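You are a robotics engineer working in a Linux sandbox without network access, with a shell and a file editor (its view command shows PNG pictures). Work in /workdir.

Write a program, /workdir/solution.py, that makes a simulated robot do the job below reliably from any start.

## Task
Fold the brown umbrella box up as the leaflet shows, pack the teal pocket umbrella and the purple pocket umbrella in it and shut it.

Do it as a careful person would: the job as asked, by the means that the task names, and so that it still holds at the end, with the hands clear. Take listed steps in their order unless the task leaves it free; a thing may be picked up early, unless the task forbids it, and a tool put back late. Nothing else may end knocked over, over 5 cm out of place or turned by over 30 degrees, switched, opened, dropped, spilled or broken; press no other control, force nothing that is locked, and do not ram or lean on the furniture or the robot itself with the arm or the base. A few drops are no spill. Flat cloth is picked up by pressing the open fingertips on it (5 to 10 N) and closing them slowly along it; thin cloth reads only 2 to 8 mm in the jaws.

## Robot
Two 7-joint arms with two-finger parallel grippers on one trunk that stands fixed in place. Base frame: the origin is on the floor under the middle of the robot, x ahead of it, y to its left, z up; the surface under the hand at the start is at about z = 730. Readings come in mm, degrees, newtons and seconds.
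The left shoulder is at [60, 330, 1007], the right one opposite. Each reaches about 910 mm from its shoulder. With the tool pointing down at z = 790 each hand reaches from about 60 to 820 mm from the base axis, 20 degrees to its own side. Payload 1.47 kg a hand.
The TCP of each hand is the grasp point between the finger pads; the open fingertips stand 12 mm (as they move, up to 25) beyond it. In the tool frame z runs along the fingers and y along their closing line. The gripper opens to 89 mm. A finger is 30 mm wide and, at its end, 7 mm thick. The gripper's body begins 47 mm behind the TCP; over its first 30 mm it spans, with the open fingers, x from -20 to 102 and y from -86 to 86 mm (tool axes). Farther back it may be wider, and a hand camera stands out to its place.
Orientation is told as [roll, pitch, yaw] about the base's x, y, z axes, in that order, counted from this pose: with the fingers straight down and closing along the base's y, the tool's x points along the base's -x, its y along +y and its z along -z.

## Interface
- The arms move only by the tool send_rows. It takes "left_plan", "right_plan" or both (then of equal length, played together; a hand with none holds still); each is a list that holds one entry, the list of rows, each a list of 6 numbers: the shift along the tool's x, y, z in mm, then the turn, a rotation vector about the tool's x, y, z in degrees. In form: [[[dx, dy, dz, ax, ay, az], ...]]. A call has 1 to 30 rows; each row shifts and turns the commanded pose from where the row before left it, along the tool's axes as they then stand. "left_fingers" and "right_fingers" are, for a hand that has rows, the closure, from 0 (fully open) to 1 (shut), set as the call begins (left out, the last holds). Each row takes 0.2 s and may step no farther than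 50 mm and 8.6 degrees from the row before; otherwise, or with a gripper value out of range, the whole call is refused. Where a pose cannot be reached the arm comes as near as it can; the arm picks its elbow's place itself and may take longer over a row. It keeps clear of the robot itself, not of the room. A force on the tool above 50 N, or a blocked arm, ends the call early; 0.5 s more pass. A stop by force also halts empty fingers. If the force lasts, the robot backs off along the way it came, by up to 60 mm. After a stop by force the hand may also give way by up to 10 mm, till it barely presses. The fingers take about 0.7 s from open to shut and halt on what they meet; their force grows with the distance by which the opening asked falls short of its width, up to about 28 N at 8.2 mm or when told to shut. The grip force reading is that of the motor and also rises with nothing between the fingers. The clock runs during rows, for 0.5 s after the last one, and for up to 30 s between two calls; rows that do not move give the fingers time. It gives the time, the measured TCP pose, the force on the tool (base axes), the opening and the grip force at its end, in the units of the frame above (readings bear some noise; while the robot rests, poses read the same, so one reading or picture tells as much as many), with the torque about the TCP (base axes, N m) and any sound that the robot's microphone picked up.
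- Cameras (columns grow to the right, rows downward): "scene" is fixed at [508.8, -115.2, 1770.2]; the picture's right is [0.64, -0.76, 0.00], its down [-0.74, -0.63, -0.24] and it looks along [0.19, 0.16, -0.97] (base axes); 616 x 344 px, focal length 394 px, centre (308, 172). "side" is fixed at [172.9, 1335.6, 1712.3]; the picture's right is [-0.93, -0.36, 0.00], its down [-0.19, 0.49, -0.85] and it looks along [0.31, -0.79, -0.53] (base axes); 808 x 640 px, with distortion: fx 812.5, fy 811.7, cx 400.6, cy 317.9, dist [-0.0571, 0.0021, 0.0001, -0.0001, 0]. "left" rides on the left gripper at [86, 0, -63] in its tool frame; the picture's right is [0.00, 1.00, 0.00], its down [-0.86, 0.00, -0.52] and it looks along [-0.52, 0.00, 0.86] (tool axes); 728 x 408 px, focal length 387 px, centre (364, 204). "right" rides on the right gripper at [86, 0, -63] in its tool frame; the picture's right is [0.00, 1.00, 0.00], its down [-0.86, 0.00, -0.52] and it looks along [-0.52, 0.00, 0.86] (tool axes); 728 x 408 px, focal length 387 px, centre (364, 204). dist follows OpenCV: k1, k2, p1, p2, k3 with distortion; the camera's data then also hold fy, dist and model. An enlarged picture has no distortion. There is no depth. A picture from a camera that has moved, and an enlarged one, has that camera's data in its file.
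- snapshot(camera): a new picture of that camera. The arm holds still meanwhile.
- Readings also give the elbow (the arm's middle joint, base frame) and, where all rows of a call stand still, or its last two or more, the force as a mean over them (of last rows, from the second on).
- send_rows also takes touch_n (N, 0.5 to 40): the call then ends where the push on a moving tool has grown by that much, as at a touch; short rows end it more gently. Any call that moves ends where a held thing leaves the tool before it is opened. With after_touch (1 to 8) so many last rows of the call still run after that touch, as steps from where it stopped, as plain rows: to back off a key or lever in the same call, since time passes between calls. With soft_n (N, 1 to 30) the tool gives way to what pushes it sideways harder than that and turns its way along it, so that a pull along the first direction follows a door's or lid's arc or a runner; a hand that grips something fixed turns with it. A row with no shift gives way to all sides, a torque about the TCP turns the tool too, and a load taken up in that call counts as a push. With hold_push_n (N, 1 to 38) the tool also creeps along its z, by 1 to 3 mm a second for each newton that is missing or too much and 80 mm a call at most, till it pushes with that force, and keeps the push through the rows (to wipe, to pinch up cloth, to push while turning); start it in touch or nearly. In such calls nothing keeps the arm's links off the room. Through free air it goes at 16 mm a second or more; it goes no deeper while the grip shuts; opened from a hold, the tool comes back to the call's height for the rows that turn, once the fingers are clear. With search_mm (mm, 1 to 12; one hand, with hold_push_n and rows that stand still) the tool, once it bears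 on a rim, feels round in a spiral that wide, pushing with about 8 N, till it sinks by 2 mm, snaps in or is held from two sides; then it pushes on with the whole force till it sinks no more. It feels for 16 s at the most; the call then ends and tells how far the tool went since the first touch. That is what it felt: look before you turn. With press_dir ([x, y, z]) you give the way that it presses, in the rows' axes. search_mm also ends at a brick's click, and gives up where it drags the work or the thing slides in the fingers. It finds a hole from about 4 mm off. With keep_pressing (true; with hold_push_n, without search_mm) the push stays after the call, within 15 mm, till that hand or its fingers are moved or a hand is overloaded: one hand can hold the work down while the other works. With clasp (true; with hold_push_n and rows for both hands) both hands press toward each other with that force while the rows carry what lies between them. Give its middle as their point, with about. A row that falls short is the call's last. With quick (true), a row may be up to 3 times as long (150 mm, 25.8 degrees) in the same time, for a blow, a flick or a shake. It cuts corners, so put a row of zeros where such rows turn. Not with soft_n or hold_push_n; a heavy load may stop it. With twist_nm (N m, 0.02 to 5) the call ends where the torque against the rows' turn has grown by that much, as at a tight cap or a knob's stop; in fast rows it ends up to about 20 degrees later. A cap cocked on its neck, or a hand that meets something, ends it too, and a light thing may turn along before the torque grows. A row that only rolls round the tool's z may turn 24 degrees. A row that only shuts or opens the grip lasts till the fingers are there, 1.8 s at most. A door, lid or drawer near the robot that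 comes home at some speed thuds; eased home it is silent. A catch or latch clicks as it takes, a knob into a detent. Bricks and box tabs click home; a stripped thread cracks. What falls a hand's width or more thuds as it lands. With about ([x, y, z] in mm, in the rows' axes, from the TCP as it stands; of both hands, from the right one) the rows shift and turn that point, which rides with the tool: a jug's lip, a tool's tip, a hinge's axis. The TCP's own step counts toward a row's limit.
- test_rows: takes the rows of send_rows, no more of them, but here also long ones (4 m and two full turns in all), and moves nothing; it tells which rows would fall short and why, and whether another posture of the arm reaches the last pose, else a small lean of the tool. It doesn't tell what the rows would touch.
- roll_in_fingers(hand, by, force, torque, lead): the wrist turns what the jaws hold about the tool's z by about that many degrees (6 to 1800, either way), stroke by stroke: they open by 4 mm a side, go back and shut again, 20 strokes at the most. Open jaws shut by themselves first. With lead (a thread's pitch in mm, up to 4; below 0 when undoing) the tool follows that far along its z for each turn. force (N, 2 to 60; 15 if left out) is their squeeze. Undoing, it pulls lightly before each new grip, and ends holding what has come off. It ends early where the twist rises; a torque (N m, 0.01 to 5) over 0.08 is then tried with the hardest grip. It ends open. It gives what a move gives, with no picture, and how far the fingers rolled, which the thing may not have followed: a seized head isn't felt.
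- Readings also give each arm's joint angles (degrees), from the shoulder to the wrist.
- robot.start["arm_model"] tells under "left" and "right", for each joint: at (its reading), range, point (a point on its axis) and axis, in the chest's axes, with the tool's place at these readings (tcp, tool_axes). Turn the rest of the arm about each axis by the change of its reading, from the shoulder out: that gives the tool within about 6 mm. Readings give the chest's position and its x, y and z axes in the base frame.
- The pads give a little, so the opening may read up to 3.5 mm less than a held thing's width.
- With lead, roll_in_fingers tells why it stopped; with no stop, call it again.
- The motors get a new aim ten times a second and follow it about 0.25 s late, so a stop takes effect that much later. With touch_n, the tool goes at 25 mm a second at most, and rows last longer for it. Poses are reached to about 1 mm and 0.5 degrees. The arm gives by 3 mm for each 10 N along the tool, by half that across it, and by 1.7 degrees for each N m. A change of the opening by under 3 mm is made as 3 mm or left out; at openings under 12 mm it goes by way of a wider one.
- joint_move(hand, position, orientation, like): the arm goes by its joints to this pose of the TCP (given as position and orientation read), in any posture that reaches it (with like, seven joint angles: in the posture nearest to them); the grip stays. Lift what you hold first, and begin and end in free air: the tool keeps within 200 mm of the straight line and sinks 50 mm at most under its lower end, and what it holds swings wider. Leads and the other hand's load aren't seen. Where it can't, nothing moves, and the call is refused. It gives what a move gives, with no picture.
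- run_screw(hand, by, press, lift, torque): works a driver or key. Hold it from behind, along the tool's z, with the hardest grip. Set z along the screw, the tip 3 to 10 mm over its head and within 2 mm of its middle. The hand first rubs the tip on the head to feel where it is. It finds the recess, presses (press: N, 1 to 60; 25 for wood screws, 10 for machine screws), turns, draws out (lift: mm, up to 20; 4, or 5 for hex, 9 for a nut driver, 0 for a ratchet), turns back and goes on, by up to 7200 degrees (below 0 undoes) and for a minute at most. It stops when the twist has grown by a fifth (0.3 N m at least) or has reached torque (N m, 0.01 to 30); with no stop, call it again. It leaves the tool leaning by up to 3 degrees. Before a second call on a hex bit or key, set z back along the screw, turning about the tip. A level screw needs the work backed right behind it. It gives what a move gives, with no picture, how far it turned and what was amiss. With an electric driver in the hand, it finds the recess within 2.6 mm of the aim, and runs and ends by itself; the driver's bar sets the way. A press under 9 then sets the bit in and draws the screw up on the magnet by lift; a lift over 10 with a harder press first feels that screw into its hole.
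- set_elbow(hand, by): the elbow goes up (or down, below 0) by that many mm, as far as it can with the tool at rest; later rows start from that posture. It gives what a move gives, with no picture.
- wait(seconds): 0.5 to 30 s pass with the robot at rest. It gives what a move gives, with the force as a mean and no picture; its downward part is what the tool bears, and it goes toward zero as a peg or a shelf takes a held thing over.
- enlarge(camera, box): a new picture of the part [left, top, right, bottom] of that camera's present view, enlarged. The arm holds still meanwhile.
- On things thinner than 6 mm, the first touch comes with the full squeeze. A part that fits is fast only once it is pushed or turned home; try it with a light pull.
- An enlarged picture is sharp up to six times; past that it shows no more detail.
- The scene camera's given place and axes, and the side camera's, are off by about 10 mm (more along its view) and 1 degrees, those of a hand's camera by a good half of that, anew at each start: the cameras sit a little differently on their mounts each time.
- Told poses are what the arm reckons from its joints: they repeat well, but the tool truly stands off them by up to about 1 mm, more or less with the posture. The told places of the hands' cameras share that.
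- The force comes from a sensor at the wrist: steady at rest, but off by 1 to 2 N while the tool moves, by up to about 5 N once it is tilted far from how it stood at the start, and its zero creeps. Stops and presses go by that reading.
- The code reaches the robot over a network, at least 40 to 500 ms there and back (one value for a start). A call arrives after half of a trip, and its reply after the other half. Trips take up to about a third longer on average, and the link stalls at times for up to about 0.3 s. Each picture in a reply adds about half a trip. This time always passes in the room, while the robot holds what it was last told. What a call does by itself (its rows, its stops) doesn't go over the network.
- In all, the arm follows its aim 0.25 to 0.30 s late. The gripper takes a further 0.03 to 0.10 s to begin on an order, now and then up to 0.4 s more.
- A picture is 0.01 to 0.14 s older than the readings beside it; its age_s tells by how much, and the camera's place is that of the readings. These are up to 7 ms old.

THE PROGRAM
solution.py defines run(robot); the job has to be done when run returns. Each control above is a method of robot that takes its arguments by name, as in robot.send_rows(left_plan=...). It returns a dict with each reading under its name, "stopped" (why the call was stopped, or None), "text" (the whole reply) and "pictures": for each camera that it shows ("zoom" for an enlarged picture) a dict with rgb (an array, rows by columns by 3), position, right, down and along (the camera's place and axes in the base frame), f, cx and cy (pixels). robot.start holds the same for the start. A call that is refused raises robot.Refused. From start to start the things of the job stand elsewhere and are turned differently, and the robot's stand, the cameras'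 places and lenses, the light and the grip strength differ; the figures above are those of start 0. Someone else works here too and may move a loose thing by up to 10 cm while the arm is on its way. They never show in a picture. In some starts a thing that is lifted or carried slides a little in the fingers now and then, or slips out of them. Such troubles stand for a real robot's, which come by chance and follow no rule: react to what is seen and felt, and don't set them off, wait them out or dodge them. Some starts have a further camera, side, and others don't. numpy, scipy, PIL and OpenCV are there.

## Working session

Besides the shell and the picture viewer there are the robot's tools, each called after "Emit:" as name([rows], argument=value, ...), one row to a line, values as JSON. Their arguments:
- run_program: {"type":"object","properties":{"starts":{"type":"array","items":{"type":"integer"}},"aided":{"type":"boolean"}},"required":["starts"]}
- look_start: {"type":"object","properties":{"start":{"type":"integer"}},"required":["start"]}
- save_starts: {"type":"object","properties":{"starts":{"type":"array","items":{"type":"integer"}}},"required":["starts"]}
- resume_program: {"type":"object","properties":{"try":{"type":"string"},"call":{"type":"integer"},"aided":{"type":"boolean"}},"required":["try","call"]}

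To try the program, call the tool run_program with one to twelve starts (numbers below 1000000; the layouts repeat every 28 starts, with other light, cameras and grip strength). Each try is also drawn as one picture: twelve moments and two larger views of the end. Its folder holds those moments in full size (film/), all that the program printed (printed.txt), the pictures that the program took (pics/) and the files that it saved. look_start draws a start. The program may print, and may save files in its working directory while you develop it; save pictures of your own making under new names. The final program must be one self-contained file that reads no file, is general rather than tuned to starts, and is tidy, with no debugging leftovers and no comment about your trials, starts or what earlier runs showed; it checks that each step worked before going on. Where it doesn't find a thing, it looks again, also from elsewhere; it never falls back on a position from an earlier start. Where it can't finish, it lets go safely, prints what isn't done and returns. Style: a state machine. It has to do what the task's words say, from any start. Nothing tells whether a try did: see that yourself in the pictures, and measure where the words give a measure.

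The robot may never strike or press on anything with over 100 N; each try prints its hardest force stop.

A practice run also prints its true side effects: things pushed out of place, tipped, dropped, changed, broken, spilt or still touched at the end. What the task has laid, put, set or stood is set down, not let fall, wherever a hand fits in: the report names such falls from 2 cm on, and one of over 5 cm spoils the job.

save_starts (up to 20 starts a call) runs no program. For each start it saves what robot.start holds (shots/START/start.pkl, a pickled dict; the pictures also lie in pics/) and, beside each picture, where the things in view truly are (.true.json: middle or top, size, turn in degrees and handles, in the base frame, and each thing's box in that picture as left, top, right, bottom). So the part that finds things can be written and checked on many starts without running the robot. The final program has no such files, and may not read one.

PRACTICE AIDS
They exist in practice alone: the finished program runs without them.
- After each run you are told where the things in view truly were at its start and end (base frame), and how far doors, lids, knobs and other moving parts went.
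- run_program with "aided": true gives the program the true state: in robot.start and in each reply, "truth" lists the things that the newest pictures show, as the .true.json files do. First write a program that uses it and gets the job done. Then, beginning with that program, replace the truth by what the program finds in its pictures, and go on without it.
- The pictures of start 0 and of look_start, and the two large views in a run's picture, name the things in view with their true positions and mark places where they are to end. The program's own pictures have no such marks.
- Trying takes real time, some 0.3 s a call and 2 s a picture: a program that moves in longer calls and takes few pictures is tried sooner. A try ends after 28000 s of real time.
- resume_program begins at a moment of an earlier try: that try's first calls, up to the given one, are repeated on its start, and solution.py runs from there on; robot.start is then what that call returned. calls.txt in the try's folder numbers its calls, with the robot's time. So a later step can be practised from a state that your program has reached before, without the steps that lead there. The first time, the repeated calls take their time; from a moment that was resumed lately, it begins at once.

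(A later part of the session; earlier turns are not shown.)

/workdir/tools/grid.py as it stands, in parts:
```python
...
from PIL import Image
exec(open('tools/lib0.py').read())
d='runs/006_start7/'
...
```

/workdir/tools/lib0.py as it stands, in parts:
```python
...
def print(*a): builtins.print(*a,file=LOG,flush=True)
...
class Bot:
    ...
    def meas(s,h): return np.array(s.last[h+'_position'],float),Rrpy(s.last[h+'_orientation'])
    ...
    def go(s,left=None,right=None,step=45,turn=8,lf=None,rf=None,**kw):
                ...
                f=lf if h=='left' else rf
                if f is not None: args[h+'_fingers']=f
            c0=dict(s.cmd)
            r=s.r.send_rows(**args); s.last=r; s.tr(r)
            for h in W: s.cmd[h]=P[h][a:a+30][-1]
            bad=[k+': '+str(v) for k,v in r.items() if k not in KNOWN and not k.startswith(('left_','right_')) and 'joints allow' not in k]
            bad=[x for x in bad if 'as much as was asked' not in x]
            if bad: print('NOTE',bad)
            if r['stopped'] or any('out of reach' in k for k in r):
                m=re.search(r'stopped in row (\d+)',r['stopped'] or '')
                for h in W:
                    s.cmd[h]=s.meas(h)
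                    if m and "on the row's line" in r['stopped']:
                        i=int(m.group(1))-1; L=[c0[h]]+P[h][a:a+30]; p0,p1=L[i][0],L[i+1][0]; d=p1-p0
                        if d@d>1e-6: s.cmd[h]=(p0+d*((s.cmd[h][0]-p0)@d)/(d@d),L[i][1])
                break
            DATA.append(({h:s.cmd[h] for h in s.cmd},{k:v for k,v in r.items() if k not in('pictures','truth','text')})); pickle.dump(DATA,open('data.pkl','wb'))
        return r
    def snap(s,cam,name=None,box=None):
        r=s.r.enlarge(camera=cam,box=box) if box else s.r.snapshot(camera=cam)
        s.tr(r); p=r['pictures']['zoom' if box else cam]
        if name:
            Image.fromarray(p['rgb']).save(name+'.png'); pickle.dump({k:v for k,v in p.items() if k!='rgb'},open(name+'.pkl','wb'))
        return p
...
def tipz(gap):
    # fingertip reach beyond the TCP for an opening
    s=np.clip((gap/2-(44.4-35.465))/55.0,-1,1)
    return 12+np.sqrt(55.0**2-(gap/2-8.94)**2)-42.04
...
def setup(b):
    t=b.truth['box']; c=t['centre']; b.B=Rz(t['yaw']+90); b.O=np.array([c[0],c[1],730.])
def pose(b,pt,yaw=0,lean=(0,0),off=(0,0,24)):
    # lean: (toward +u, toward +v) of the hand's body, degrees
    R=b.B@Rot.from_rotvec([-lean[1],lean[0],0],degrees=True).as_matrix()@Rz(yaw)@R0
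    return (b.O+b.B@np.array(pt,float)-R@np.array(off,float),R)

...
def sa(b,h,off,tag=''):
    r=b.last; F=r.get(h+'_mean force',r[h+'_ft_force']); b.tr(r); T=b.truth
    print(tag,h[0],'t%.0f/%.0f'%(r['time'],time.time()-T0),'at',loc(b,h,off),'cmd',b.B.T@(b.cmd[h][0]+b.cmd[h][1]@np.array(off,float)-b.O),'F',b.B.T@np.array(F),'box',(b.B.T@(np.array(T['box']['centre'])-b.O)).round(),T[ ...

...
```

View /workdir/start0/pics/000_side.png

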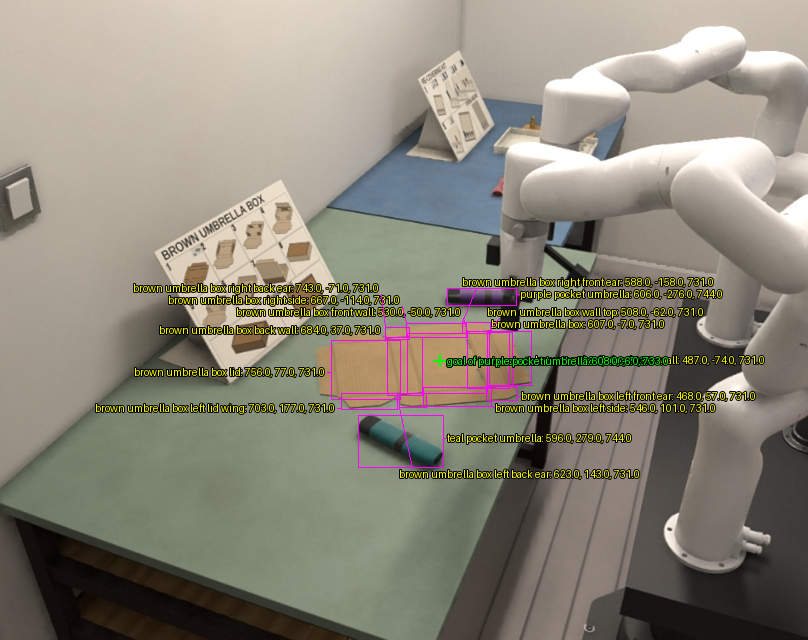

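View /workdir/view/leaf.png

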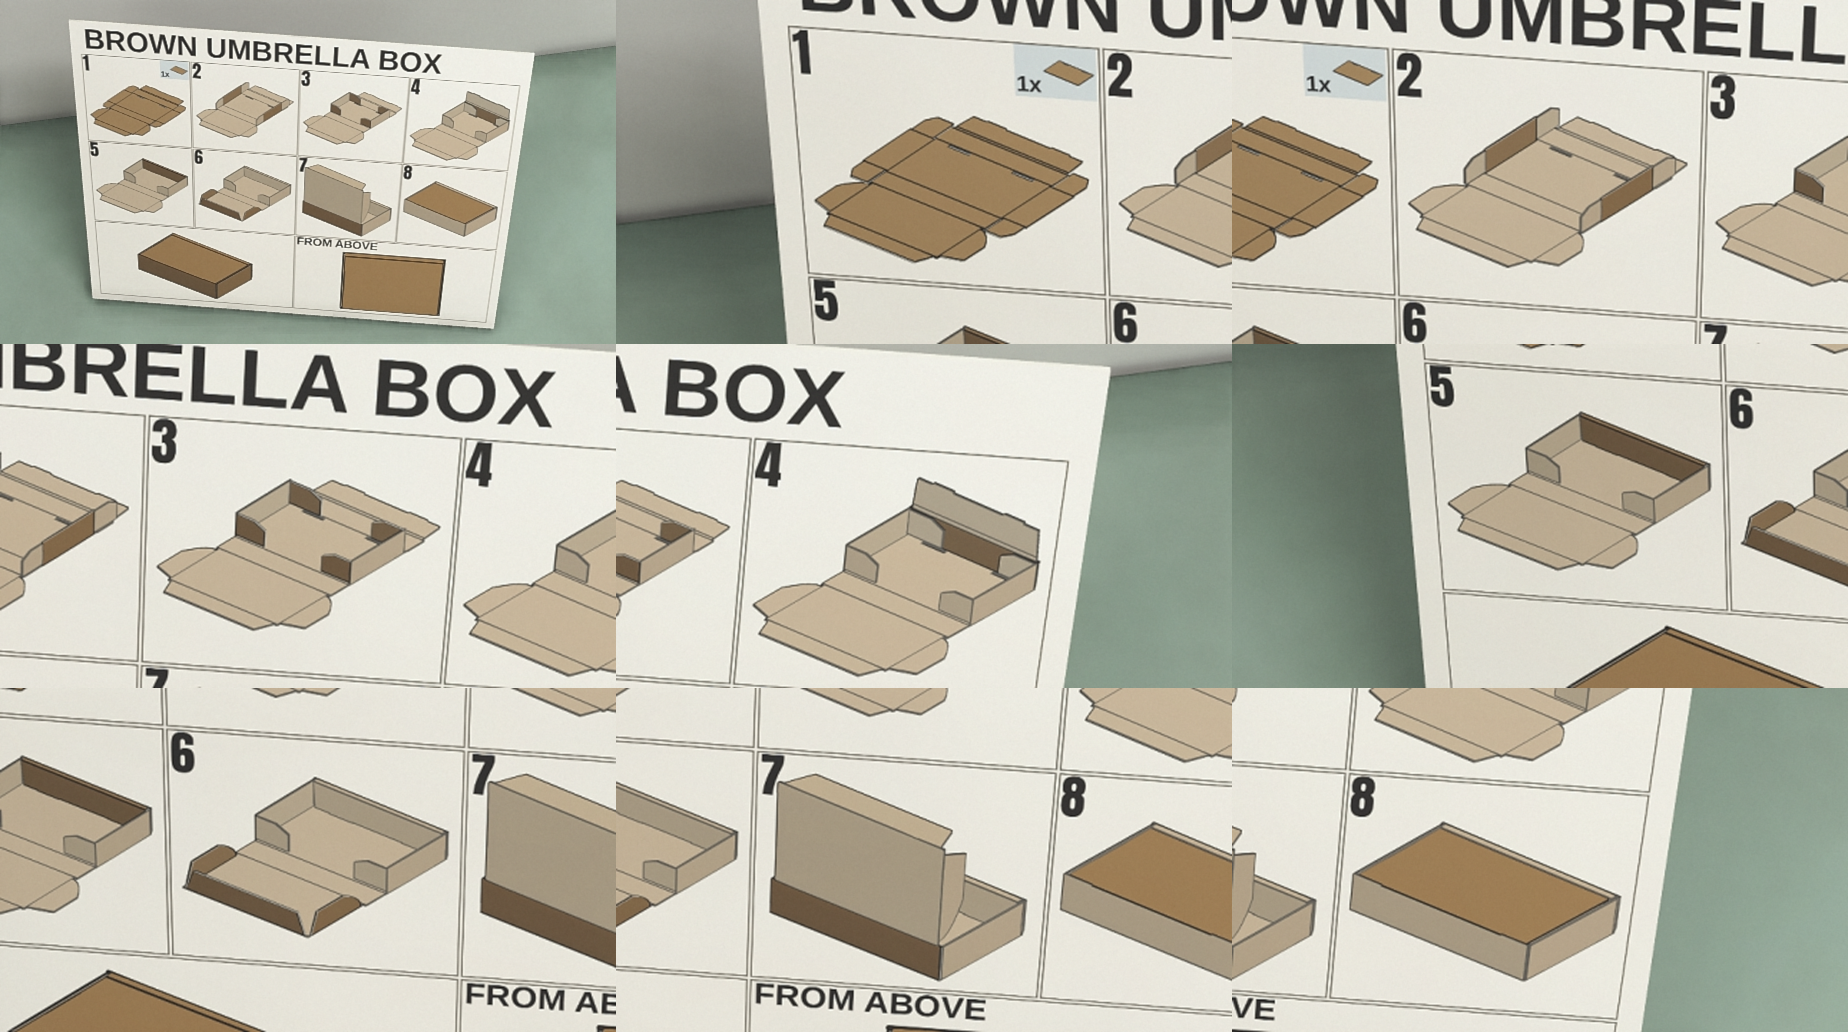

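```bash
cd /workdir; cat runs/013_start6/log.txt; cat runs/012_start6/log.txt; cat runs/012_start6/calls.txt | head -50; ls runs/012_start6 runs/012_start6/film; ls runs/003_start3 runs/004_start3
```

```text
free l t36/64 at [  0.1 130.7  30.2] cmd [  0. 130.  30.] F [ 0.  -0.1  0.2] box [0. 0. 1.] -90.0 0 ls=56
5s l t41/72 at [  0.1 130.5  30.2] cmd [  0. 130.  30.] F [-0.  -0.1  0.2] box [0. 0. 1.] -90.0 0 ls=56
top l t44/77 at [-0.4 93.4 31.9] cmd [ 0.  91.2 32.7] F [ 0.3  4.  -0.3] box [0. 0. 1.] -90.0 0 ls=108
free l t46/82 at [  0.1 124.8  34.3] cmd [  0. 125.  34.] F [ 0.2  0.  -0.2] box [0. 0. 1.] -90.0 0 ls=60
top l t49/87 at [-0.3 86.6 29. ] cmd [ 0.  84.4 29.5] F [-0.1  3.6  0.5] box [0. 0. 1.] -90.0 0 ls=122
back l t50/89 at [-0.5 89.3 31.4] cmd [ 0.  88.5 31.6] F [-0.3  2.4  0.7] box [0. 0. 1.] -90.0 0 ls=116
back l t52/92 at [-0.3 93.2 33.3] cmd [ 0.  92.8 33.2] F [-1.   1.9  0.5] box [0. 0. 1.] -90.0 0 ls=108
back l t53/94 at [ 0.1 97.5 34.4] cmd [ 0.  97.4 34. ] F [-0.2  1.6 -0.3] box [0. 0. 1.] -90.0 0 ls=100
back l t54/97 at [ -0.  101.8  34.9] cmd [  0.  102.   34.3] F [ 0.8  1.1 -0.2] box [0. 0. 1.] -90.0 0 ls=93
free l t56/101 at [  0.1 124.9  34.6] cmd [  0. 125.  34.] F [-0.1  0.  -0.2] box [0. 0. 1.] -90.0 0 ls=65
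top l t59/108 at [ 0.2 81.2 27. ] cmd [ 0.  79.8 26.1] F [-0.6  3.8  1. ] box [0. 0. 1.] -90.0 0 ls=132
free l t61/113 at [  0.1 125.1  34.6] cmd [  0. 125.  34.] F [ 0.1  0.1 -0.2] box [0. 0. 1.] -90.0 0 ls=71
top l t65/120 at [ 0.3 78.2 24.2] cmd [ 0.  75.8 22. ] F [-2.4  6.3  5.5] box [0. 0. 1.] -90.0 0 lbe=-7 lfe=-7 ls=138
free l t68/123 at [ -0.1 124.8  34.3] cmd [  0. 125.  34.] F [ 0.1  0.  -0.5] box [0. 0. 1.] -90.0 0 lbe=-1 lfe=-1 ls=76
top l t71/132 at [ 0.7 76.4 22. ] cmd [ 0.  72.6 17.2] F [-3.9  9.  10.4] box [0. 0. 1.] -90.0 0 lbe=-18 lfe=-18 ls=143
NOTE ['stopped in row 8 (left hand): the held thing left the tool; the commanded pose is now the measured one']
free l t73/137 at [  0.4 108.8  34.6] cmd [  0.4 108.8  34.6] F [0.  0.5 0.1] box [0. 0. 1.] -90.0 0 lbe=-6 lfe=-6 ls=83
20s l t94/168 at [  0.3 108.5  34.5] cmd [  0.4 108.8  34.6] F [0.2 0.5 0.1] box [0. 1. 1.] -90.0 0 lbe=-6 lfe=-6 ls=84
hold r t13/16 at [  0.9 -15.    7.2] cmd [  0.  -15.    7.7] F [-4.1 -2.9 12.1] box [1. 1. 1.] -90.0 0 
hold r t15/20 at [  0.8 -14.9   7.2] cmd [ -5.7 -19.    7.7] F [-2.3 -0.2 27.2] box [1. 1. 1.] -90.0 0 
table l t18/28 at [  0.1 149.1   0.4] cmd [  0.  150.    0.4] F [ 0.  -0.2  0.4] box [1. 1. 1.] -90.0 0 
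A l t20/31 at [ 29.4 145.2   0.5] cmd [ 28.  136.5  -0.2] F [-1.4 13.7  4.3] box [1. 1. 1.] -90.0 0 
B l t20/31 at [-26.6 147.2   0.4] cmd [-28.  139.5  -0.2] F [-1.4 13.7  4.3] box [1. 1. 1.] -90.0 0 
A l t21/36 at [ 29.4 144.    8.4] cmd [ 27.7 136.5   9.8] F [ 1.7 11.2 -0.2] box [1. 1. 1.] -90.0 0 ls=10
B l t21/36 at [-26.  146.2   0.6] cmd [-27.7 139.5   2. ] F [ 1.7 11.2 -0.2] box [1. 1. 1.] -90.0 0 ls=10
A l t23/41 at [ 28.2 145.6   8.4] cmd [ 27.7 138.5   9.8] F [ 0.9 13.  -0.3] box [1. 0. 1.] -90.0 0 ls=11
B l t23/41 at [-27.2 143.4   0.5] cmd [-27.7 135.5   2. ] F [ 0.9 13.  -0.3] box [1. 0. 1.] -90.0 0 ls=11
arc20 l t24/45 at [ -0.4 143.2   5.4] cmd [  0.  135.4   7.7] F [-0.3 13.6 -0.6] box [ 1. -1.  1.] -90.0 0 ls=17
arc30 l t25/49 at [ -0.2 139.2  12.5] cmd [  0.  132.4  14.5] F [-1.9 11.   0.6] box [ 1. -1.  1.] -90.0 0 ls=28
arc45 l t26/53 at [  0.  130.6  24. ] cmd [  0.  125.8  23.4] F [-2.7  9.9  4.5] box [ 1. -1.  1.] -90.0 0 ls=48
arc60 l t28/58 at [  0.7 118.6  30.4] cmd [  0.  117.1  30. ] F [0.2 5.  2.1] box [ 1. -1.  1.] -90.0 0 ls=67
arc75 l t29/62 at [  0.8 109.   30.9] cmd [  0.  106.9  30. ] F [0.4 3.7 1.6] box [ 1. -1.  1.] -90.0 0 ls=81
arc90 l t31/66 at [ 0.8 97.5 30.7] cmd [ 0.  95.8 30. ] F [0.  4.1 1.3] box [ 1. -1.  1.] -90.0 0 ls=99
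over l t32/69 at [ 0.8 93.6 30. ] cmd [ 0.  92.1 30. ] F [0.6 4.4 0.6] box [ 1. -1.  1.] -90.0 0 ls=107
over l t33/73 at [ 0.7 93.8 30. ] cmd [ 0.  92.6 30. ] F [ 1.1  3.6 -0.3] box [ 1. -1.  1.] -90.0 0 ls=107
free l t34/77 at [  0.5 114.2  29.8] cmd [  0. 115.  30.] F [-0.5  0.6 -0.7] box [ 1. -1.  1.] -90.0 0 ls=74
ear l t39/92 at [-96.   89.3  13.6] cmd [-96.6  89.7  14. ] F [-0.1  0.1 -0.2] box [ 1. -1.  1.] -90.0 0 lfe=-2 ls=36
ear l t41/97 at [-76.3  69.5  13.5] cmd [-76.7  69.5  14. ] F [ 0.3 -0.3  0.2] box [ 1. -1.  1.] -90.0 0 lfe=-2 ls=36
ear l t42/100 at [-68.5  65.9  13.7] cmd [-68.4  66.4  14. ] F [-0.1  0.2 -0.3] box [ 1. -1.  1.] -90.0 0 lfe=-2 ls=36
free l t45/105 at [-89.6  75.   59.4] cmd [-90.   75.5  60. ] F [0.1 0.  0. ] box [ 1. -1.  1.] -90.0 0 lfe=-2 ls=36
ear l t49/115 at [97.6 88.2 14.1] cmd [96.6 89.7 14. ] F [ 0.  -0.3 -0.2] box [ 1. -1.  1.] -90.0 0 lbe=-2 lfe=-1 ls=36
ear l t51/118 at [77.8 68.3 14.2] cmd [76.7 69.5 14. ] F [ 0.  -0.2 -0.2] box [ 1. -1.  1.] -90.0 0 lbe=-2 lfe=-1 ls=36
ear l t52/122 at [69.3 64.9 14.4] cmd [68.4 66.4 14. ] F [0.3 0.  0. ] box [ 1. -1.  1.] -90.0 0 lbe=-2 lfe=-1 ls=36
free l t54/126 at [90.3 74.3 60. ] cmd [90.  75.5 60. ] F [ 0.1  0.3 -0.5] box [ 1. -1.  1.] -90.0 0 lbe=-2 lfe=-1 ls=36
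hold r t54/126 at [  1.5 -16.5   6.8] cmd [ -5.7 -19.    7.7] F [-2.1 -2.8 28.5] box [ 1. -1.  1.] -90.0 0 lbe=-2 lfe=-1 ls=36
unhold r t56/130 at [ -5.  -19.6  47.8] cmd [  1.5 -16.5  66.8] F [ 0.4 -0.3 -0.2] box [ 1. -1.  1.] -90.0 0 lbe=-2 lfe=-1 ls=36
pushed l t59/134 at [  1.2 169.2   0.3] cmd [  0. 170.  -4.] F [-5.   1.3 12.1] box [ 1. -1.  1.] -90.0 0 lbe=-2 lfe=-1 ls=36
wait l t60/136 at [  1.2 169.2   0.3] cmd [  0. 170.  -4.] F [-5.   1.4 12.3] box [ 1. -1.  1.] -90.0 0 lbe=-2 lfe=-1 ls=36
idle l t61/137 at [  1.2 169.2   0.3] cmd [  0. 170.  -4.] F [-5.   1.4 12.3] box [ 1. -1.  1.] -90.0 0 lbe=-2 lfe=-1 ls=36
zero l t62/138 at [  1.2 169.2   0.3] cmd [  0. 170.  -4.] F [-5.   1.4 12.3] box [ 1. -1.  1.] -90.0 0 lbe=-2 lfe=-1 ls=36
up l t63/139 at [  1.5 169.1  19. ] cmd [  0. 170.  20.] F [ 0.  -0.1 -0.3] box [ 1. -1.  1.] -90.0 0 lbe=-2 lfe=-1 ls=36
1 6.7 s send_rows
2 8.5 s send_rows
3 8.6 s snapshot
4 10.7 s send_rows
5 11.9 s send_rows
6 13.4 s send_rows
7 15.2 s send_rows
8 17.1 s send_rows
9 18.5 s send_rows
10 19.9 s send_rows
11 21.3 s send_rows
12 22.6 s send_rows
13 23.9 s send_rows
14 25.1 s send_rows
15 26.5 s send_rows
16 28.0 s send_rows
17 29.4 s send_rows
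18 30.9 s send_rows
19 31.9 s send_rows
20 33.0 s send_rows
21 34.4 s send_rows
22 35.3 s send_rows
23 36.9 s send_rows
24 39.1 s send_rows
25 41.0 s send_rows
26 42.3 s send_rows
27 44.9 s send_rows
28 47.0 s send_rows
29 49.2 s send_rows
30 51.2 s send_rows
31 52.5 s send_rows
32 54.3 s send_rows
33 54.4 s snapshot
34 56.0 s send_rows
35 57.8 s send_rows
36 58.8 s send_rows
37 60.5 s wait
38 61.3 s send_rows
39 62.3 s send_rows
40 63.4 s send_rows
runs/012_start6:
calls.txt
data.pkl
end.pkl
end.png
film
film.png
log.txt
pics
printed.txt
solution.py

runs/012_start6/film:
00_0s.png
01_7s.png
02_9s.png
03_15s.png
04_21s.png
05_27s.png
06_39s.png
07_45s.png
08_51s.png
09_58s.png
10_63s.png
11_63s.png
runs/003_start3:
calls.txt
film
film.png
pics
printed.txt
solution.py

runs/004_start3:
blank.png
calls.txt
film
film.png
leaf.png
leaf_00.png
leaf_01.png
leaf_02.png
leaf_03.png
leaf_10.png
leaf_11.png
leaf_12.png
leaf_13.png
pics
printed.txt
solution.py
```

```bash
cd /workdir
cat > tools/lay.py <<'E'
import json,glob,numpy as np
for s in range(28):
    T={}
    for f in glob.glob(f'shots/{s}/pics/*.true.json'):
        for t in json.load(open(f))['things']: T[t['name']]=t
    b=T['brown umbrella box']; c=np.array(b['centre'][:2]); o=f"{s:2d} c {c} dir {b['yaw']+90:4.0f}"
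    e=[]
    for n,sg in(('teal',1),('purple',-1)):
        u=T.get(n+' pocket umbrella')
        if not u: o+=' none'; continue
        d=np.array(u['centre'][:2])-c; a=np.radians(u['yaw']+90)
        h=85*abs(np.sin(a))+23*abs(np.cos(a)); e.append(abs(d[1])-h)
        o+=f" | {n} {d} {np.degrees(a):4.0f} inner {e[-1]:.0f}"
    print(o,'corr %.0f'%sum(e),[k for k in T if 'umbrella' not in k])
E
python3 tools/lay.py
```

```text
 0 c [607.  -7.] dir   29 | teal [-11. 286.]  -15 inner 242 | purple [  -1. -269.]   18 inner 221 corr 463 []
 1 c [536.  41.] dir  -18 | teal [ 44. 227.]  -10 inner 190 | purple [  16. -320.]   -9 inner 284 corr 474 []
 2 c [540. -34.] dir  -18 | teal [ 46. 275.]  -13 inner 233 | purple [  14. -255.]  -21 inner 203 corr 437 []
 3 c [ 583. -110.] dir   36 | teal [ 14. 284.]    1 inner 260 | purple [  25. -233.]   37 inner 163 corr 423 []
 4 c [538. -46.] dir  -24 | teal [ 38. 279.]   -2 inner 253 | purple [  16. -242.]    2 inner 216 corr 469 []
 5 c [566.  -5.] dir   15 | teal [-23. 227.]   16 inner 181 | purple [  -2. -317.]  -12 inner 277 corr 458 []
 6 c [475.  56.] dir    0 | teal [ 51. 265.]   19 inner 216 | purple [  43. -273.]   -1 inner 249 corr 464 []
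 7 c [524.  27.] dir    0 | teal [ 43. 265.]  -18 inner 217 | purple [  43. -279.]  -23 inner 225 corr 441 []
 8 c [554.  61.] dir   25 | teal [-15. 272.]  -26 inner 214 | purple [ -16. -249.]   -1 inner 225 corr 439 []
 9 c [514. -11.] dir  -27 | teal [ 31. 270.]  -32 inner 205 | purple [ -27. -293.]   -8 inner 258 corr 464 []
10 c [580.  53.] dir  -15 | teal [ -3. 261.]   14 inner 218 | purple [ -24. -267.]  -15 inner 223 corr 441 []
11 c [ 572. -109.] dir    5 | teal [  1. 279.]  -29 inner 218 | purple [  -5. -253.]  -10 inner 216 corr 433 []
12 c [508. -22.] dir   25 | teal [ 12. 266.]   13 inner 224 | purple [   9. -272.]    0 inner 249 corr 473 []
13 c [483.  -7.] dir  -24 | teal [ 14. 273.]  -10 inner 236 | purple [   6. -235.]  -20 inner 184 corr 420 []
14 c [481.  25.] dir   13 | teal [  7. 248.]    5 inner 218 | purple [  36. -267.]    7 inner 234 corr 451 ['box leaflet']
15 c [477.  41.] dir   15 | teal [ 27. 234.]    8 inner 199 | purple [  37. -277.]    7 inner 244 corr 443 []
16 c [590.   1.] dir    8 | teal [  5. 269.]   -8 inner 234 | purple [  -3. -265.]  -18 inner 217 corr 451 []
17 c [522. 124.] dir   19 | teal [ 71. 273.]  -38 inner 203 | purple [  35. -300.]  -24 inner 244 corr 447 []
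18 c [ 517. -100.] dir  -25 | teal [ 18. 303.]    7 inner 270 | purple [ -29. -251.]   -6 inner 219 corr 489 []
19 c [575.  42.] dir  -16 | teal [-21. 274.]   12 inner 234 | purple [ -19. -249.]    0 inner 226 corr 460 []
20 c [537. -94.] dir  -18 | teal [ 41. 314.]   17 inner 267 | purple [  12. -275.]    5 inner 245 corr 512 []
21 c [598.  -4.] dir   25 | teal [  9. 294.]  -26 inner 236 | purple [  14. -241.]  -26 inner 183 corr 419 []
22 c [545.  -7.] dir   22 | teal [ 29. 270.]    0 inner 247 | purple [  22. -238.]  -23 inner 184 corr 431 []
23 c [550. -72.] dir  -18 | teal [-13. 258.]  -12 inner 218 | purple [  12. -279.]   13 inner 237 corr 455 []
24 c [566.  44.] dir    4 | teal [ 25. 250.]  -24 inner 194 | purple [ -30. -305.]  -19 inner 256 corr 450 []
25 c [553.  34.] dir   20 | teal [ 34. 257.]  -12 inner 217 | purple [ -12. -284.]  -27 inner 225 corr 442 []
26 c [485.   7.] dir   28 | teal [ 36. 287.]   -2 inner 261 | purple [  25. -284.]   15 inner 240 corr 501 []
27 c [537. -13.] dir  -19 | teal [ 35. 253.]  -23 inner 199 | purple [  31. -294.]  -30 inner 232 corr 430 []
```

View /workdir/view/scenes0.png

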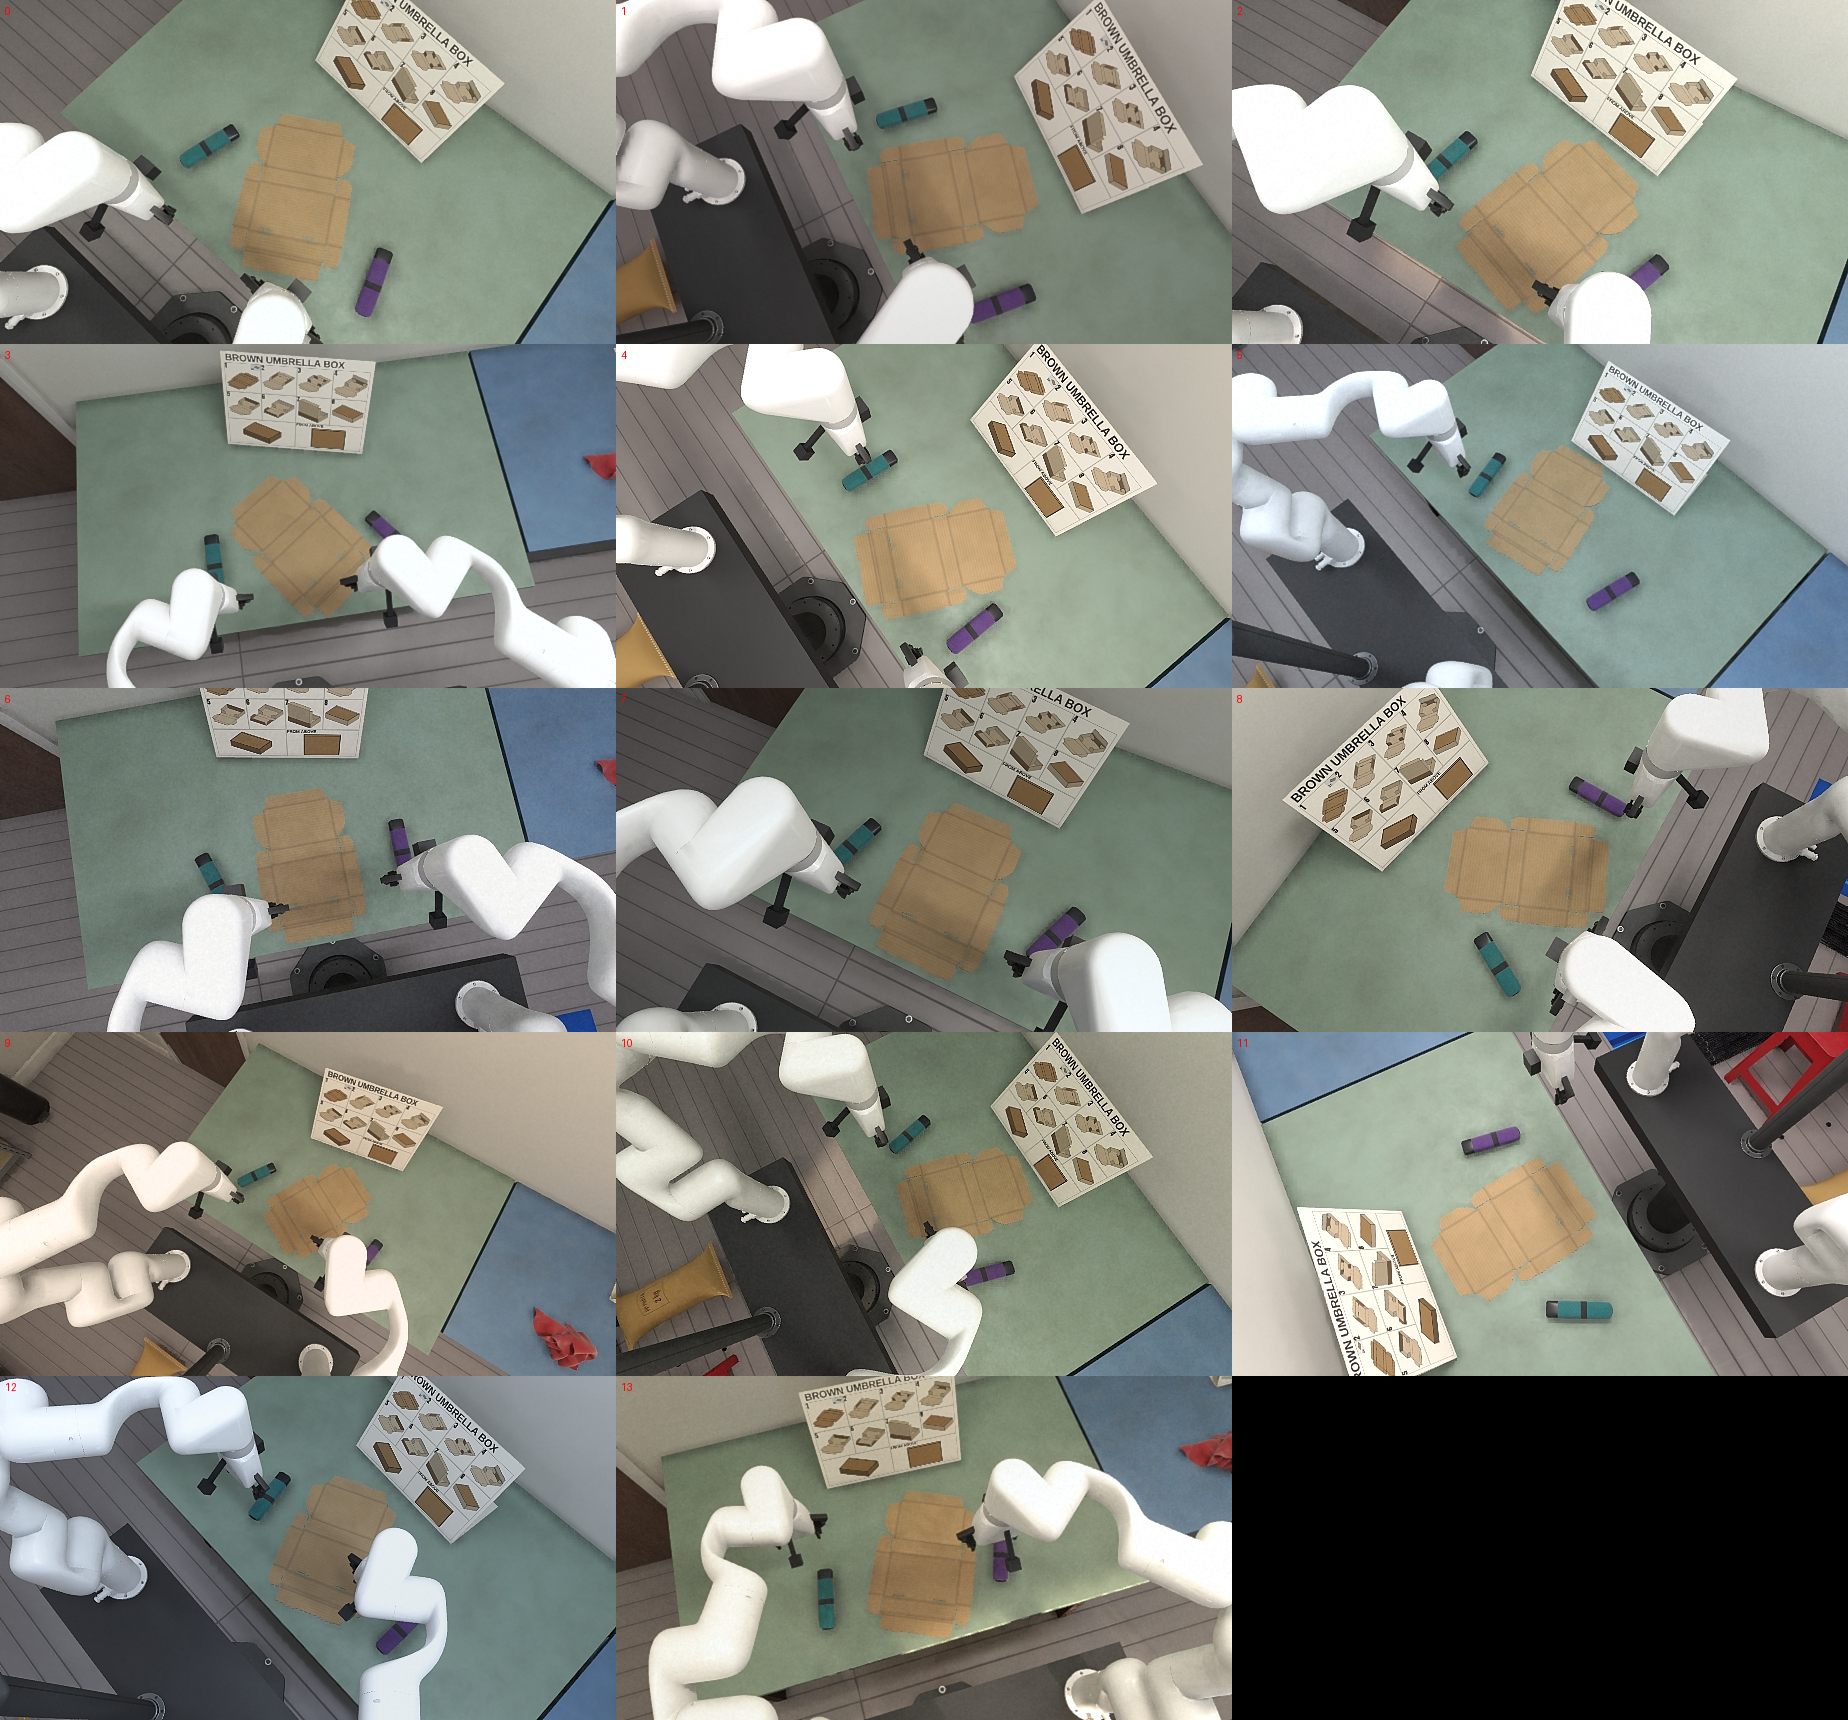

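```bash
cd /workdir; python3 - <<'E'
s=open('tools/lib0.py').read()
s=s.replace("""            if r['stopped'] or any('out of reach' in k for k in r):
""","""            if r['stopped'] and 'held thing left' in r['stopped'] and not kw.get('touch_n'):
                i=int(re.search(r'stopped in row (\\d+)',r['stopped']).group(1))-1
                for h in W: s.cmd[h]=s.meas(h)
                return s.go(**{h:P[h][a+i:] for h in W},step=step,turn=turn,**kw)
            if r['stopped'] or any('out of reach' in k for k in r):
""")
open('tools/lib0.py','w').write(s)
E
cat > exp.py <<'E'
def run(robot):
    b=Bot(robot); setup(b); h='left'; s=1
    gap=50; M=(-15,0,tipz(gap))
    L=lambda v,z:pose(b,(0,v,z),270,off=M)
    def Q(phi,r=33,pre=0):
        a=np.radians(phi); return L(101.5+r*np.cos(a)+(1.3-pre)*np.sin(a),1.3+r*np.sin(a)-(1.3-pre)*np.cos(a))
    for top,w in ((125,0),(125,20),(150,0),(160,0),(170,0)):
        b.go(left=[L(105,32)]+[Q(p,pre=2) for p in range(95,top,8)]+[Q(top,pre=2)]*3,step=6); sa(b,h,M,'top%d'%top)
        if w: b.last=robot.wait(seconds=w); sa(b,h,M,'waited')
        if top>140:
            b.go(left=[Q(top,pre=5)]*3,step=6); sa(b,h,M,'more')
        b.go(left=[Q(p) for p in range(top,89,-10)]+[L(135,34)]*2,step=10); sa(b,h,M,'free')
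    b.snap('left','end')
E
cat tools/lib0.py tools/kin.py exp.py > solution.py
```

```text
(no output)
```

Emit:
resume_program(try="012_start6", call=21, aided=true)

```text
start 6: the program ran to its end; ended at 95 s after 18 calls; force stops 0; side effects: umbrella box is still touched; picture: runs/014_start6/film.png
truly, at the start (base frame, mm): brown umbrella box middle [475.0, 56.0, 731.0], turned -90.0 degrees; teal pocket umbrella middle [526.0, 321.0, 744.0], turned -71.0 degrees; brown umbrella box inside top [476.0, 56.0, 733.0], turned -90.0 degrees; purple pocket umbrella middle [518.0, -217.0, 744.0], turned -91.0 degrees; brown umbrella box right side middle [474.0, -67.0, 731.0], turned to 0.0 degrees (shut 90.0, open 0.0); brown umbrella box right front ear middle [384.0, -66.0, 731.0], turned to -0.0 degrees (shut 90.0, open 0.0); brown umbrella box left front ear middle [385.0, 180.0, 731.0], turned to -0.0 degrees (shut 90.0, open 0.0); brown umbrella box right back ear middle [561.0, -67.0, 731.0], turned to 0.0 degrees (shut 90.0, open 0.0); brown umbrella box left side middle [475.0, 180.0, 731.0], turned to 0.0 degrees (shut 90.0, open 0.0); brown umbrella box front wall middle [386.0, 57.0, 731.0], turned to -0.0 degrees (shut 90.0, open 0.0); brown umbrella box left back ear middle [563.0, 179.0, 731.0], turned to 0.0 degrees (shut 90.0, open 0.0); brown umbrella box wall top middle [361.0, 57.0, 731.0], turned to -0.0 degrees (shut 90.0, open 0.0); brown umbrella box inner wall middle [337.0, 57.0, 731.0], turned to 0.0 degrees (shut 90.0, open 0.0); brown umbrella box right lid wing middle [648.0, -58.0, 731.0], turned to 0.0 degrees (shut 90.0, open 0.0); brown umbrella box back wall middle [563.0, 56.0, 731.0], turned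 to -0.0 degrees (shut 90.0, open 0.0); brown umbrella box left lid wing middle [649.0, 168.0, 731.0], turned to 0.0 degrees (shut 90.0, open 0.0)
truly, at the end (base frame, mm): brown umbrella box middle [477.0, 55.0, 731.0], turned -90.0 degrees; teal pocket umbrella middle [526.0, 321.0, 744.0], turned -71.0 degrees; brown umbrella box inside top [478.0, 55.0, 733.0], turned -90.0 degrees; purple pocket umbrella middle [518.0, -217.0, 744.0], turned -91.0 degrees; brown umbrella box left side middle [477.0, 156.0, 753.0], turned to 93.4 degrees (shut 90.0, open 0.0); brown umbrella box back wall middle [565.0, 55.0, 731.0], turned to 0.1 degrees (shut 90.0, open 0.0); brown umbrella box left front ear middle [393.0, 173.0, 754.0], turned to -40.7 degrees (shut 90.0, open 0.0); brown umbrella box left back ear middle [559.0, 171.0, 754.0], turned to -40.8 degrees (shut 90.0, open 0.0); brown umbrella box front wall middle [388.0, 56.0, 732.0], turned to 0.0 degrees (shut 90.0, open 0.0); brown umbrella box right side middle [476.0, -68.0, 732.0], turned to 0.1 degrees (shut 90.0, open 0.0); brown umbrella box wall top middle [363.0, 56.0, 732.0], turned to -0.0 degrees (shut 90.0, open 0.0); brown umbrella box right back ear middle [564.0, -68.0, 732.0], turned to 0.1 degrees (shut 90.0, open 0.0); brown umbrella box right front ear middle [386.0, -67.0, 732.0], turned to 0.0 degrees (shut 90.0, open 0.0); brown umbrella box inner wall middle [339.0, 56.0, 732.0], turned to -0.0 degrees (shut 90.0, open 0.0); brown umbrella box lid middle [648.0, 55.0, 732.0], turned to -0.1 degrees (shut 90.0, open 0.0); brown umbrella box left lid wing middle [651.0, 168.0, 732.0], turned to -0.0 degrees (shut 90.0, open 0.0)
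truly, parts that move: brown umbrella box right side turns from 90 (shut) to 0 (open) degrees: 0 at the start, 0 to 0.1 on the way, 0.1 at the end; brown umbrella box right front ear turns from 90 (shut) to 0 (open) degrees: -0 at the start, -0 to -0 on the way, 0 at the end; brown umbrella box left front ear turns from 90 (shut) to 0 (open) degrees: -0 at the start, -78.9 to -0 on the way, -40.7 at the end; brown umbrella box right back ear turns from 90 (shut) to 0 (open) degrees: 0 at the start, 0 to 0.1 on the way, 0.1 at the end; brown umbrella box left side turns from 90 (shut) to 0 (open) degrees: 0 at the start, 0 to 160.9 on the way, 93.4 at the end; brown umbrella box front wall turns from 90 (shut) to 0 (open) degrees: -0 at the start, -0 to -0 on the way, 0 at the end; brown umbrella box left back ear turns from 90 (shut) to 0 (open) degrees: 0 at the start, -78.8 to 0.1 on the way, -40.8 at the end; brown umbrella box wall top turns from 90 (shut) to 0 (open) degrees: -0 at the start, -0 to -0 on the way, -0 at the end
```

```bash
cd /workdir; cat runs/$(ls runs|tail -1)/log.txt
```

```text
top125 l t37/7 at [ 0.3 84.  28.5] cmd [ 0.  82.  27.9] F [-1.3  3.8  0.7] box [0. 0. 1.] -90.0 0 ls=127
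free l t40/11 at [  0.  135.   34.3] cmd [  0. 135.  34.] F [-0.1  0.1 -0.3] box [0. 0. 1.] -90.0 0 ls=65
top125 l t43/20 at [ 0.  83.5 28.7] cmd [ 0.  82.  27.9] F [-0.5  3.6  0.3] box [0. 0. 1.] -90.0 0 ls=127
waited l t64/57 at [ 0.1 83.4 28.8] cmd [ 0.  82.  27.9] F [-0.1  3.5  0.2] box [0. 0. 1.] -90.0 0 ls=127
free l t66/62 at [ -0.1 135.5  34.4] cmd [  0. 135.  34.] F [-0.1 -0.2  0. ] box [0. 0. 1.] -90.0 0 ls=75
top150 l t70/70 at [ 1.  76.2 22.1] cmd [ 0.  72.6 17.2] F [-4.4  9.3 10.7] box [0. 0. 1.] -90.0 0 lbe=-18 lfe=-18 ls=143
more l t71/73 at [ 1.2 74.5 19.9] cmd [ 0.  71.1 14.6] F [-3.9  9.2 12. ] box [0. 0. 1.] -90.0 0 lbe=-28 lfe=-29 ls=147
NOTE ['stopped in row 5 (left hand): the held thing left the tool; the commanded pose is now the measured one']
free l t75/79 at [ -0.3 134.9  34. ] cmd [  0. 135.  34.] F [ 0.3 -0.2 -0.1] box [0. 0. 1.] -90.0 0 lbe=-11 lfe=-11 ls=83
top160 l t79/87 at [ 0.9 73.7 18.1] cmd [ 0.  70.3 11.9] F [-4.3 10.8 15.2] box [0. 0. 1.] -90.0 0 lbe=-41 lfe=-41 ls=151
more l t81/90 at [ 0.7 71.5 13.8] cmd [ 0.  69.2  9.1] F [-3.6  7.5 12.2] box [0. 0. 1.] -90.0 0 lbe=-73 lfe=-73 ls=159
NOTE ['stopped in row 6 (left hand): the held thing left the tool; the commanded pose is now the measured one']
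free l t84/98 at [  0.1 135.   33.6] cmd [  0. 135.  34.] F [-0.3  0.  -0.1] box [1. 0. 1.] -90.0 0 lbe=-35 lfe=-34 ls=89
top170 l t89/107 at [ 0.9 71.  13.6] cmd [ 0.  68.9  6.3] F [-4.3  7.7 15.7] box [1. 0. 1.] -90.0 0 lbe=-77 lfe=-77 ls=160
more l t90/110 at [ 1.4 70.9 12.7] cmd [ 0.  68.4  3.4] F [-5.8  9.1 20.3] box [1. 0. 1.] -90.0 0 lbe=-79 lfe=-79 ls=161
NOTE ['stopped in row 6 (left hand): the held thing left the tool; the commanded pose is now the measured one']
free l t94/119 at [  0.1 135.4  34.3] cmd [  0. 135.  34.] F [ 0.   0.1 -0.3] box [1. 0. 1.] -90.0 0 lbe=-41 lfe=-41 ls=93
```

```bash
cd /workdir; cat > exp.py <<'E'
def run(robot):
    b=Bot(robot); setup(b); h='left'; s=1
    gap=50; M=(-15,0,tipz(gap))
    L=lambda v,z:pose(b,(0,v,z),270,off=M)
    def Q(phi,r=33,pre=0):
        a=np.radians(phi); return L(101.5+r*np.cos(a)+(1.3-pre)*np.sin(a),1.3+r*np.sin(a)-(1.3-pre)*np.cos(a))
    for top,w in ((130,3),(130,5),(130,10),(130,20),(130,40),(130,80)):
        b.go(left=[L(105,32)]+[Q(p,pre=2) for p in range(95,top,8)]+[Q(top,pre=2)]*3,step=6); sa(b,h,M,'top%d'%top)
        while w>0: b.last=robot.wait(seconds=min(w,30)); w-=30
        sa(b,h,M,'waited')
        b.go(left=[Q(p) for p in range(top,89,-10)]+[L(135,34)]*2,step=10); sa(b,h,M,'free')
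    for i in range(2): b.last=robot.wait(seconds=30); sa(b,h,M,'later')
E
cat tools/lib0.py tools/kin.py exp.py > solution.py
```

```text
(no output)
```

Emit:
resume_program(try="012_start6", call=21, aided=true)

```text
start 6: the program ran to its end; ended at 296 s after 23 calls; force stops 0; side effects: umbrella box is still touched; picture: runs/015_start6/film.png
truly, at the start (base frame, mm): brown umbrella box middle [475.0, 56.0, 731.0], turned -90.0 degrees; teal pocket umbrella middle [526.0, 321.0, 744.0], turned -71.0 degrees; brown umbrella box inside top [476.0, 56.0, 733.0], turned -90.0 degrees; purple pocket umbrella middle [518.0, -217.0, 744.0], turned -91.0 degrees; brown umbrella box right side middle [474.0, -67.0, 731.0], turned to 0.0 degrees (shut 90.0, open 0.0); brown umbrella box right front ear middle [384.0, -66.0, 731.0], turned to -0.0 degrees (shut 90.0, open 0.0); brown umbrella box left front ear middle [385.0, 180.0, 731.0], turned to -0.0 degrees (shut 90.0, open 0.0); brown umbrella box right back ear middle [561.0, -67.0, 731.0], turned to 0.0 degrees (shut 90.0, open 0.0); brown umbrella box left side middle [475.0, 180.0, 731.0], turned to 0.0 degrees (shut 90.0, open 0.0); brown umbrella box front wall middle [386.0, 57.0, 731.0], turned to -0.0 degrees (shut 90.0, open 0.0); brown umbrella box left back ear middle [563.0, 179.0, 731.0], turned to 0.0 degrees (shut 90.0, open 0.0); brown umbrella box wall top middle [361.0, 57.0, 731.0], turned to -0.0 degrees (shut 90.0, open 0.0); brown umbrella box inner wall middle [337.0, 57.0, 731.0], turned to 0.0 degrees (shut 90.0, open 0.0); brown umbrella box right lid wing middle [648.0, -58.0, 731.0], turned to 0.0 degrees (shut 90.0, open 0.0); brown umbrella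 box back wall middle [563.0, 56.0, 731.0], turned to -0.0 degrees (shut 90.0, open 0.0); brown umbrella box left lid wing middle [649.0, 168.0, 731.0], turned to 0.0 degrees (shut 90.0, open 0.0)
truly, at the end (base frame, mm): brown umbrella box middle [477.0, 56.0, 731.0], turned -90.0 degrees; teal pocket umbrella middle [526.0, 321.0, 744.0], turned -71.0 degrees; brown umbrella box inside top [479.0, 56.0, 733.0], turned -90.0 degrees; purple pocket umbrella middle [518.0, -217.0, 744.0], turned -91.0 degrees; brown umbrella box left side middle [477.0, 162.0, 753.0], turned to 78.8 degrees (shut 90.0, open 0.0); brown umbrella box back wall middle [565.0, 56.0, 731.0], turned to 0.1 degrees (shut 90.0, open 0.0); brown umbrella box front wall middle [389.0, 56.0, 732.0], turned to 0.0 degrees (shut 90.0, open 0.0); brown umbrella box right side middle [477.0, -67.0, 732.0], turned to 0.2 degrees (shut 90.0, open 0.0); brown umbrella box left back ear middle [565.0, 161.0, 752.0], turned to -0.0 degrees (shut 90.0, open 0.0); brown umbrella box left front ear middle [387.0, 162.0, 753.0], turned to 0.0 degrees (shut 90.0, open 0.0); brown umbrella box wall top middle [364.0, 56.0, 732.0], turned to -0.0 degrees (shut 90.0, open 0.0); brown umbrella box right back ear middle [564.0, -67.0, 732.0], turned to 0.2 degrees (shut 90.0, open 0.0); brown umbrella box right front ear middle [386.0, -67.0, 732.0], turned to 0.0 degrees (shut 90.0, open 0.0); brown umbrella box inner wall middle [339.0, 56.0, 732.0], turned to -0.0 degrees (shut 90.0, open 0.0); brown umbrella box lid middle [648.0, 55.0, 732.0], turned to -0.1 degrees (shut 90.0, open 0.0); brown umbrella box left lid wing middle [651.0, 168.0, 732.0], turned to -0.0 degrees (shut 90.0, open 0.0)
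truly, parts that move: brown umbrella box right side turns from 90 (shut) to 0 (open) degrees: 0 at the start, 0 to 0.2 on the way, 0.2 at the end; brown umbrella box right front ear turns from 90 (shut) to 0 (open) degrees: -0 at the start, -0 to -0 on the way, 0 at the end; brown umbrella box left front ear turns from 90 (shut) to 0 (open) degrees: -0 at the start, -0 to -0 on the way, 0 at the end; brown umbrella box right back ear turns from 90 (shut) to 0 (open) degrees: 0 at the start, 0 to 0.2 on the way, 0.2 at the end; brown umbrella box left side turns from 90 (shut) to 0 (open) degrees: 0 at the start, 0 to 133.3 on the way, 78.8 at the end; brown umbrella box front wall turns from 90 (shut) to 0 (open) degrees: -0 at the start, -0 to -0 on the way, 0 at the end; brown umbrella box left back ear turns from 90 (shut) to 0 (open) degrees: 0 at the start, 0 to 0.1 on the way, -0 at the end; brown umbrella box wall top turns from 90 (shut) to 0 (open) degrees: -0 at the start, -0 to -0 on the way, -0 at the end
```

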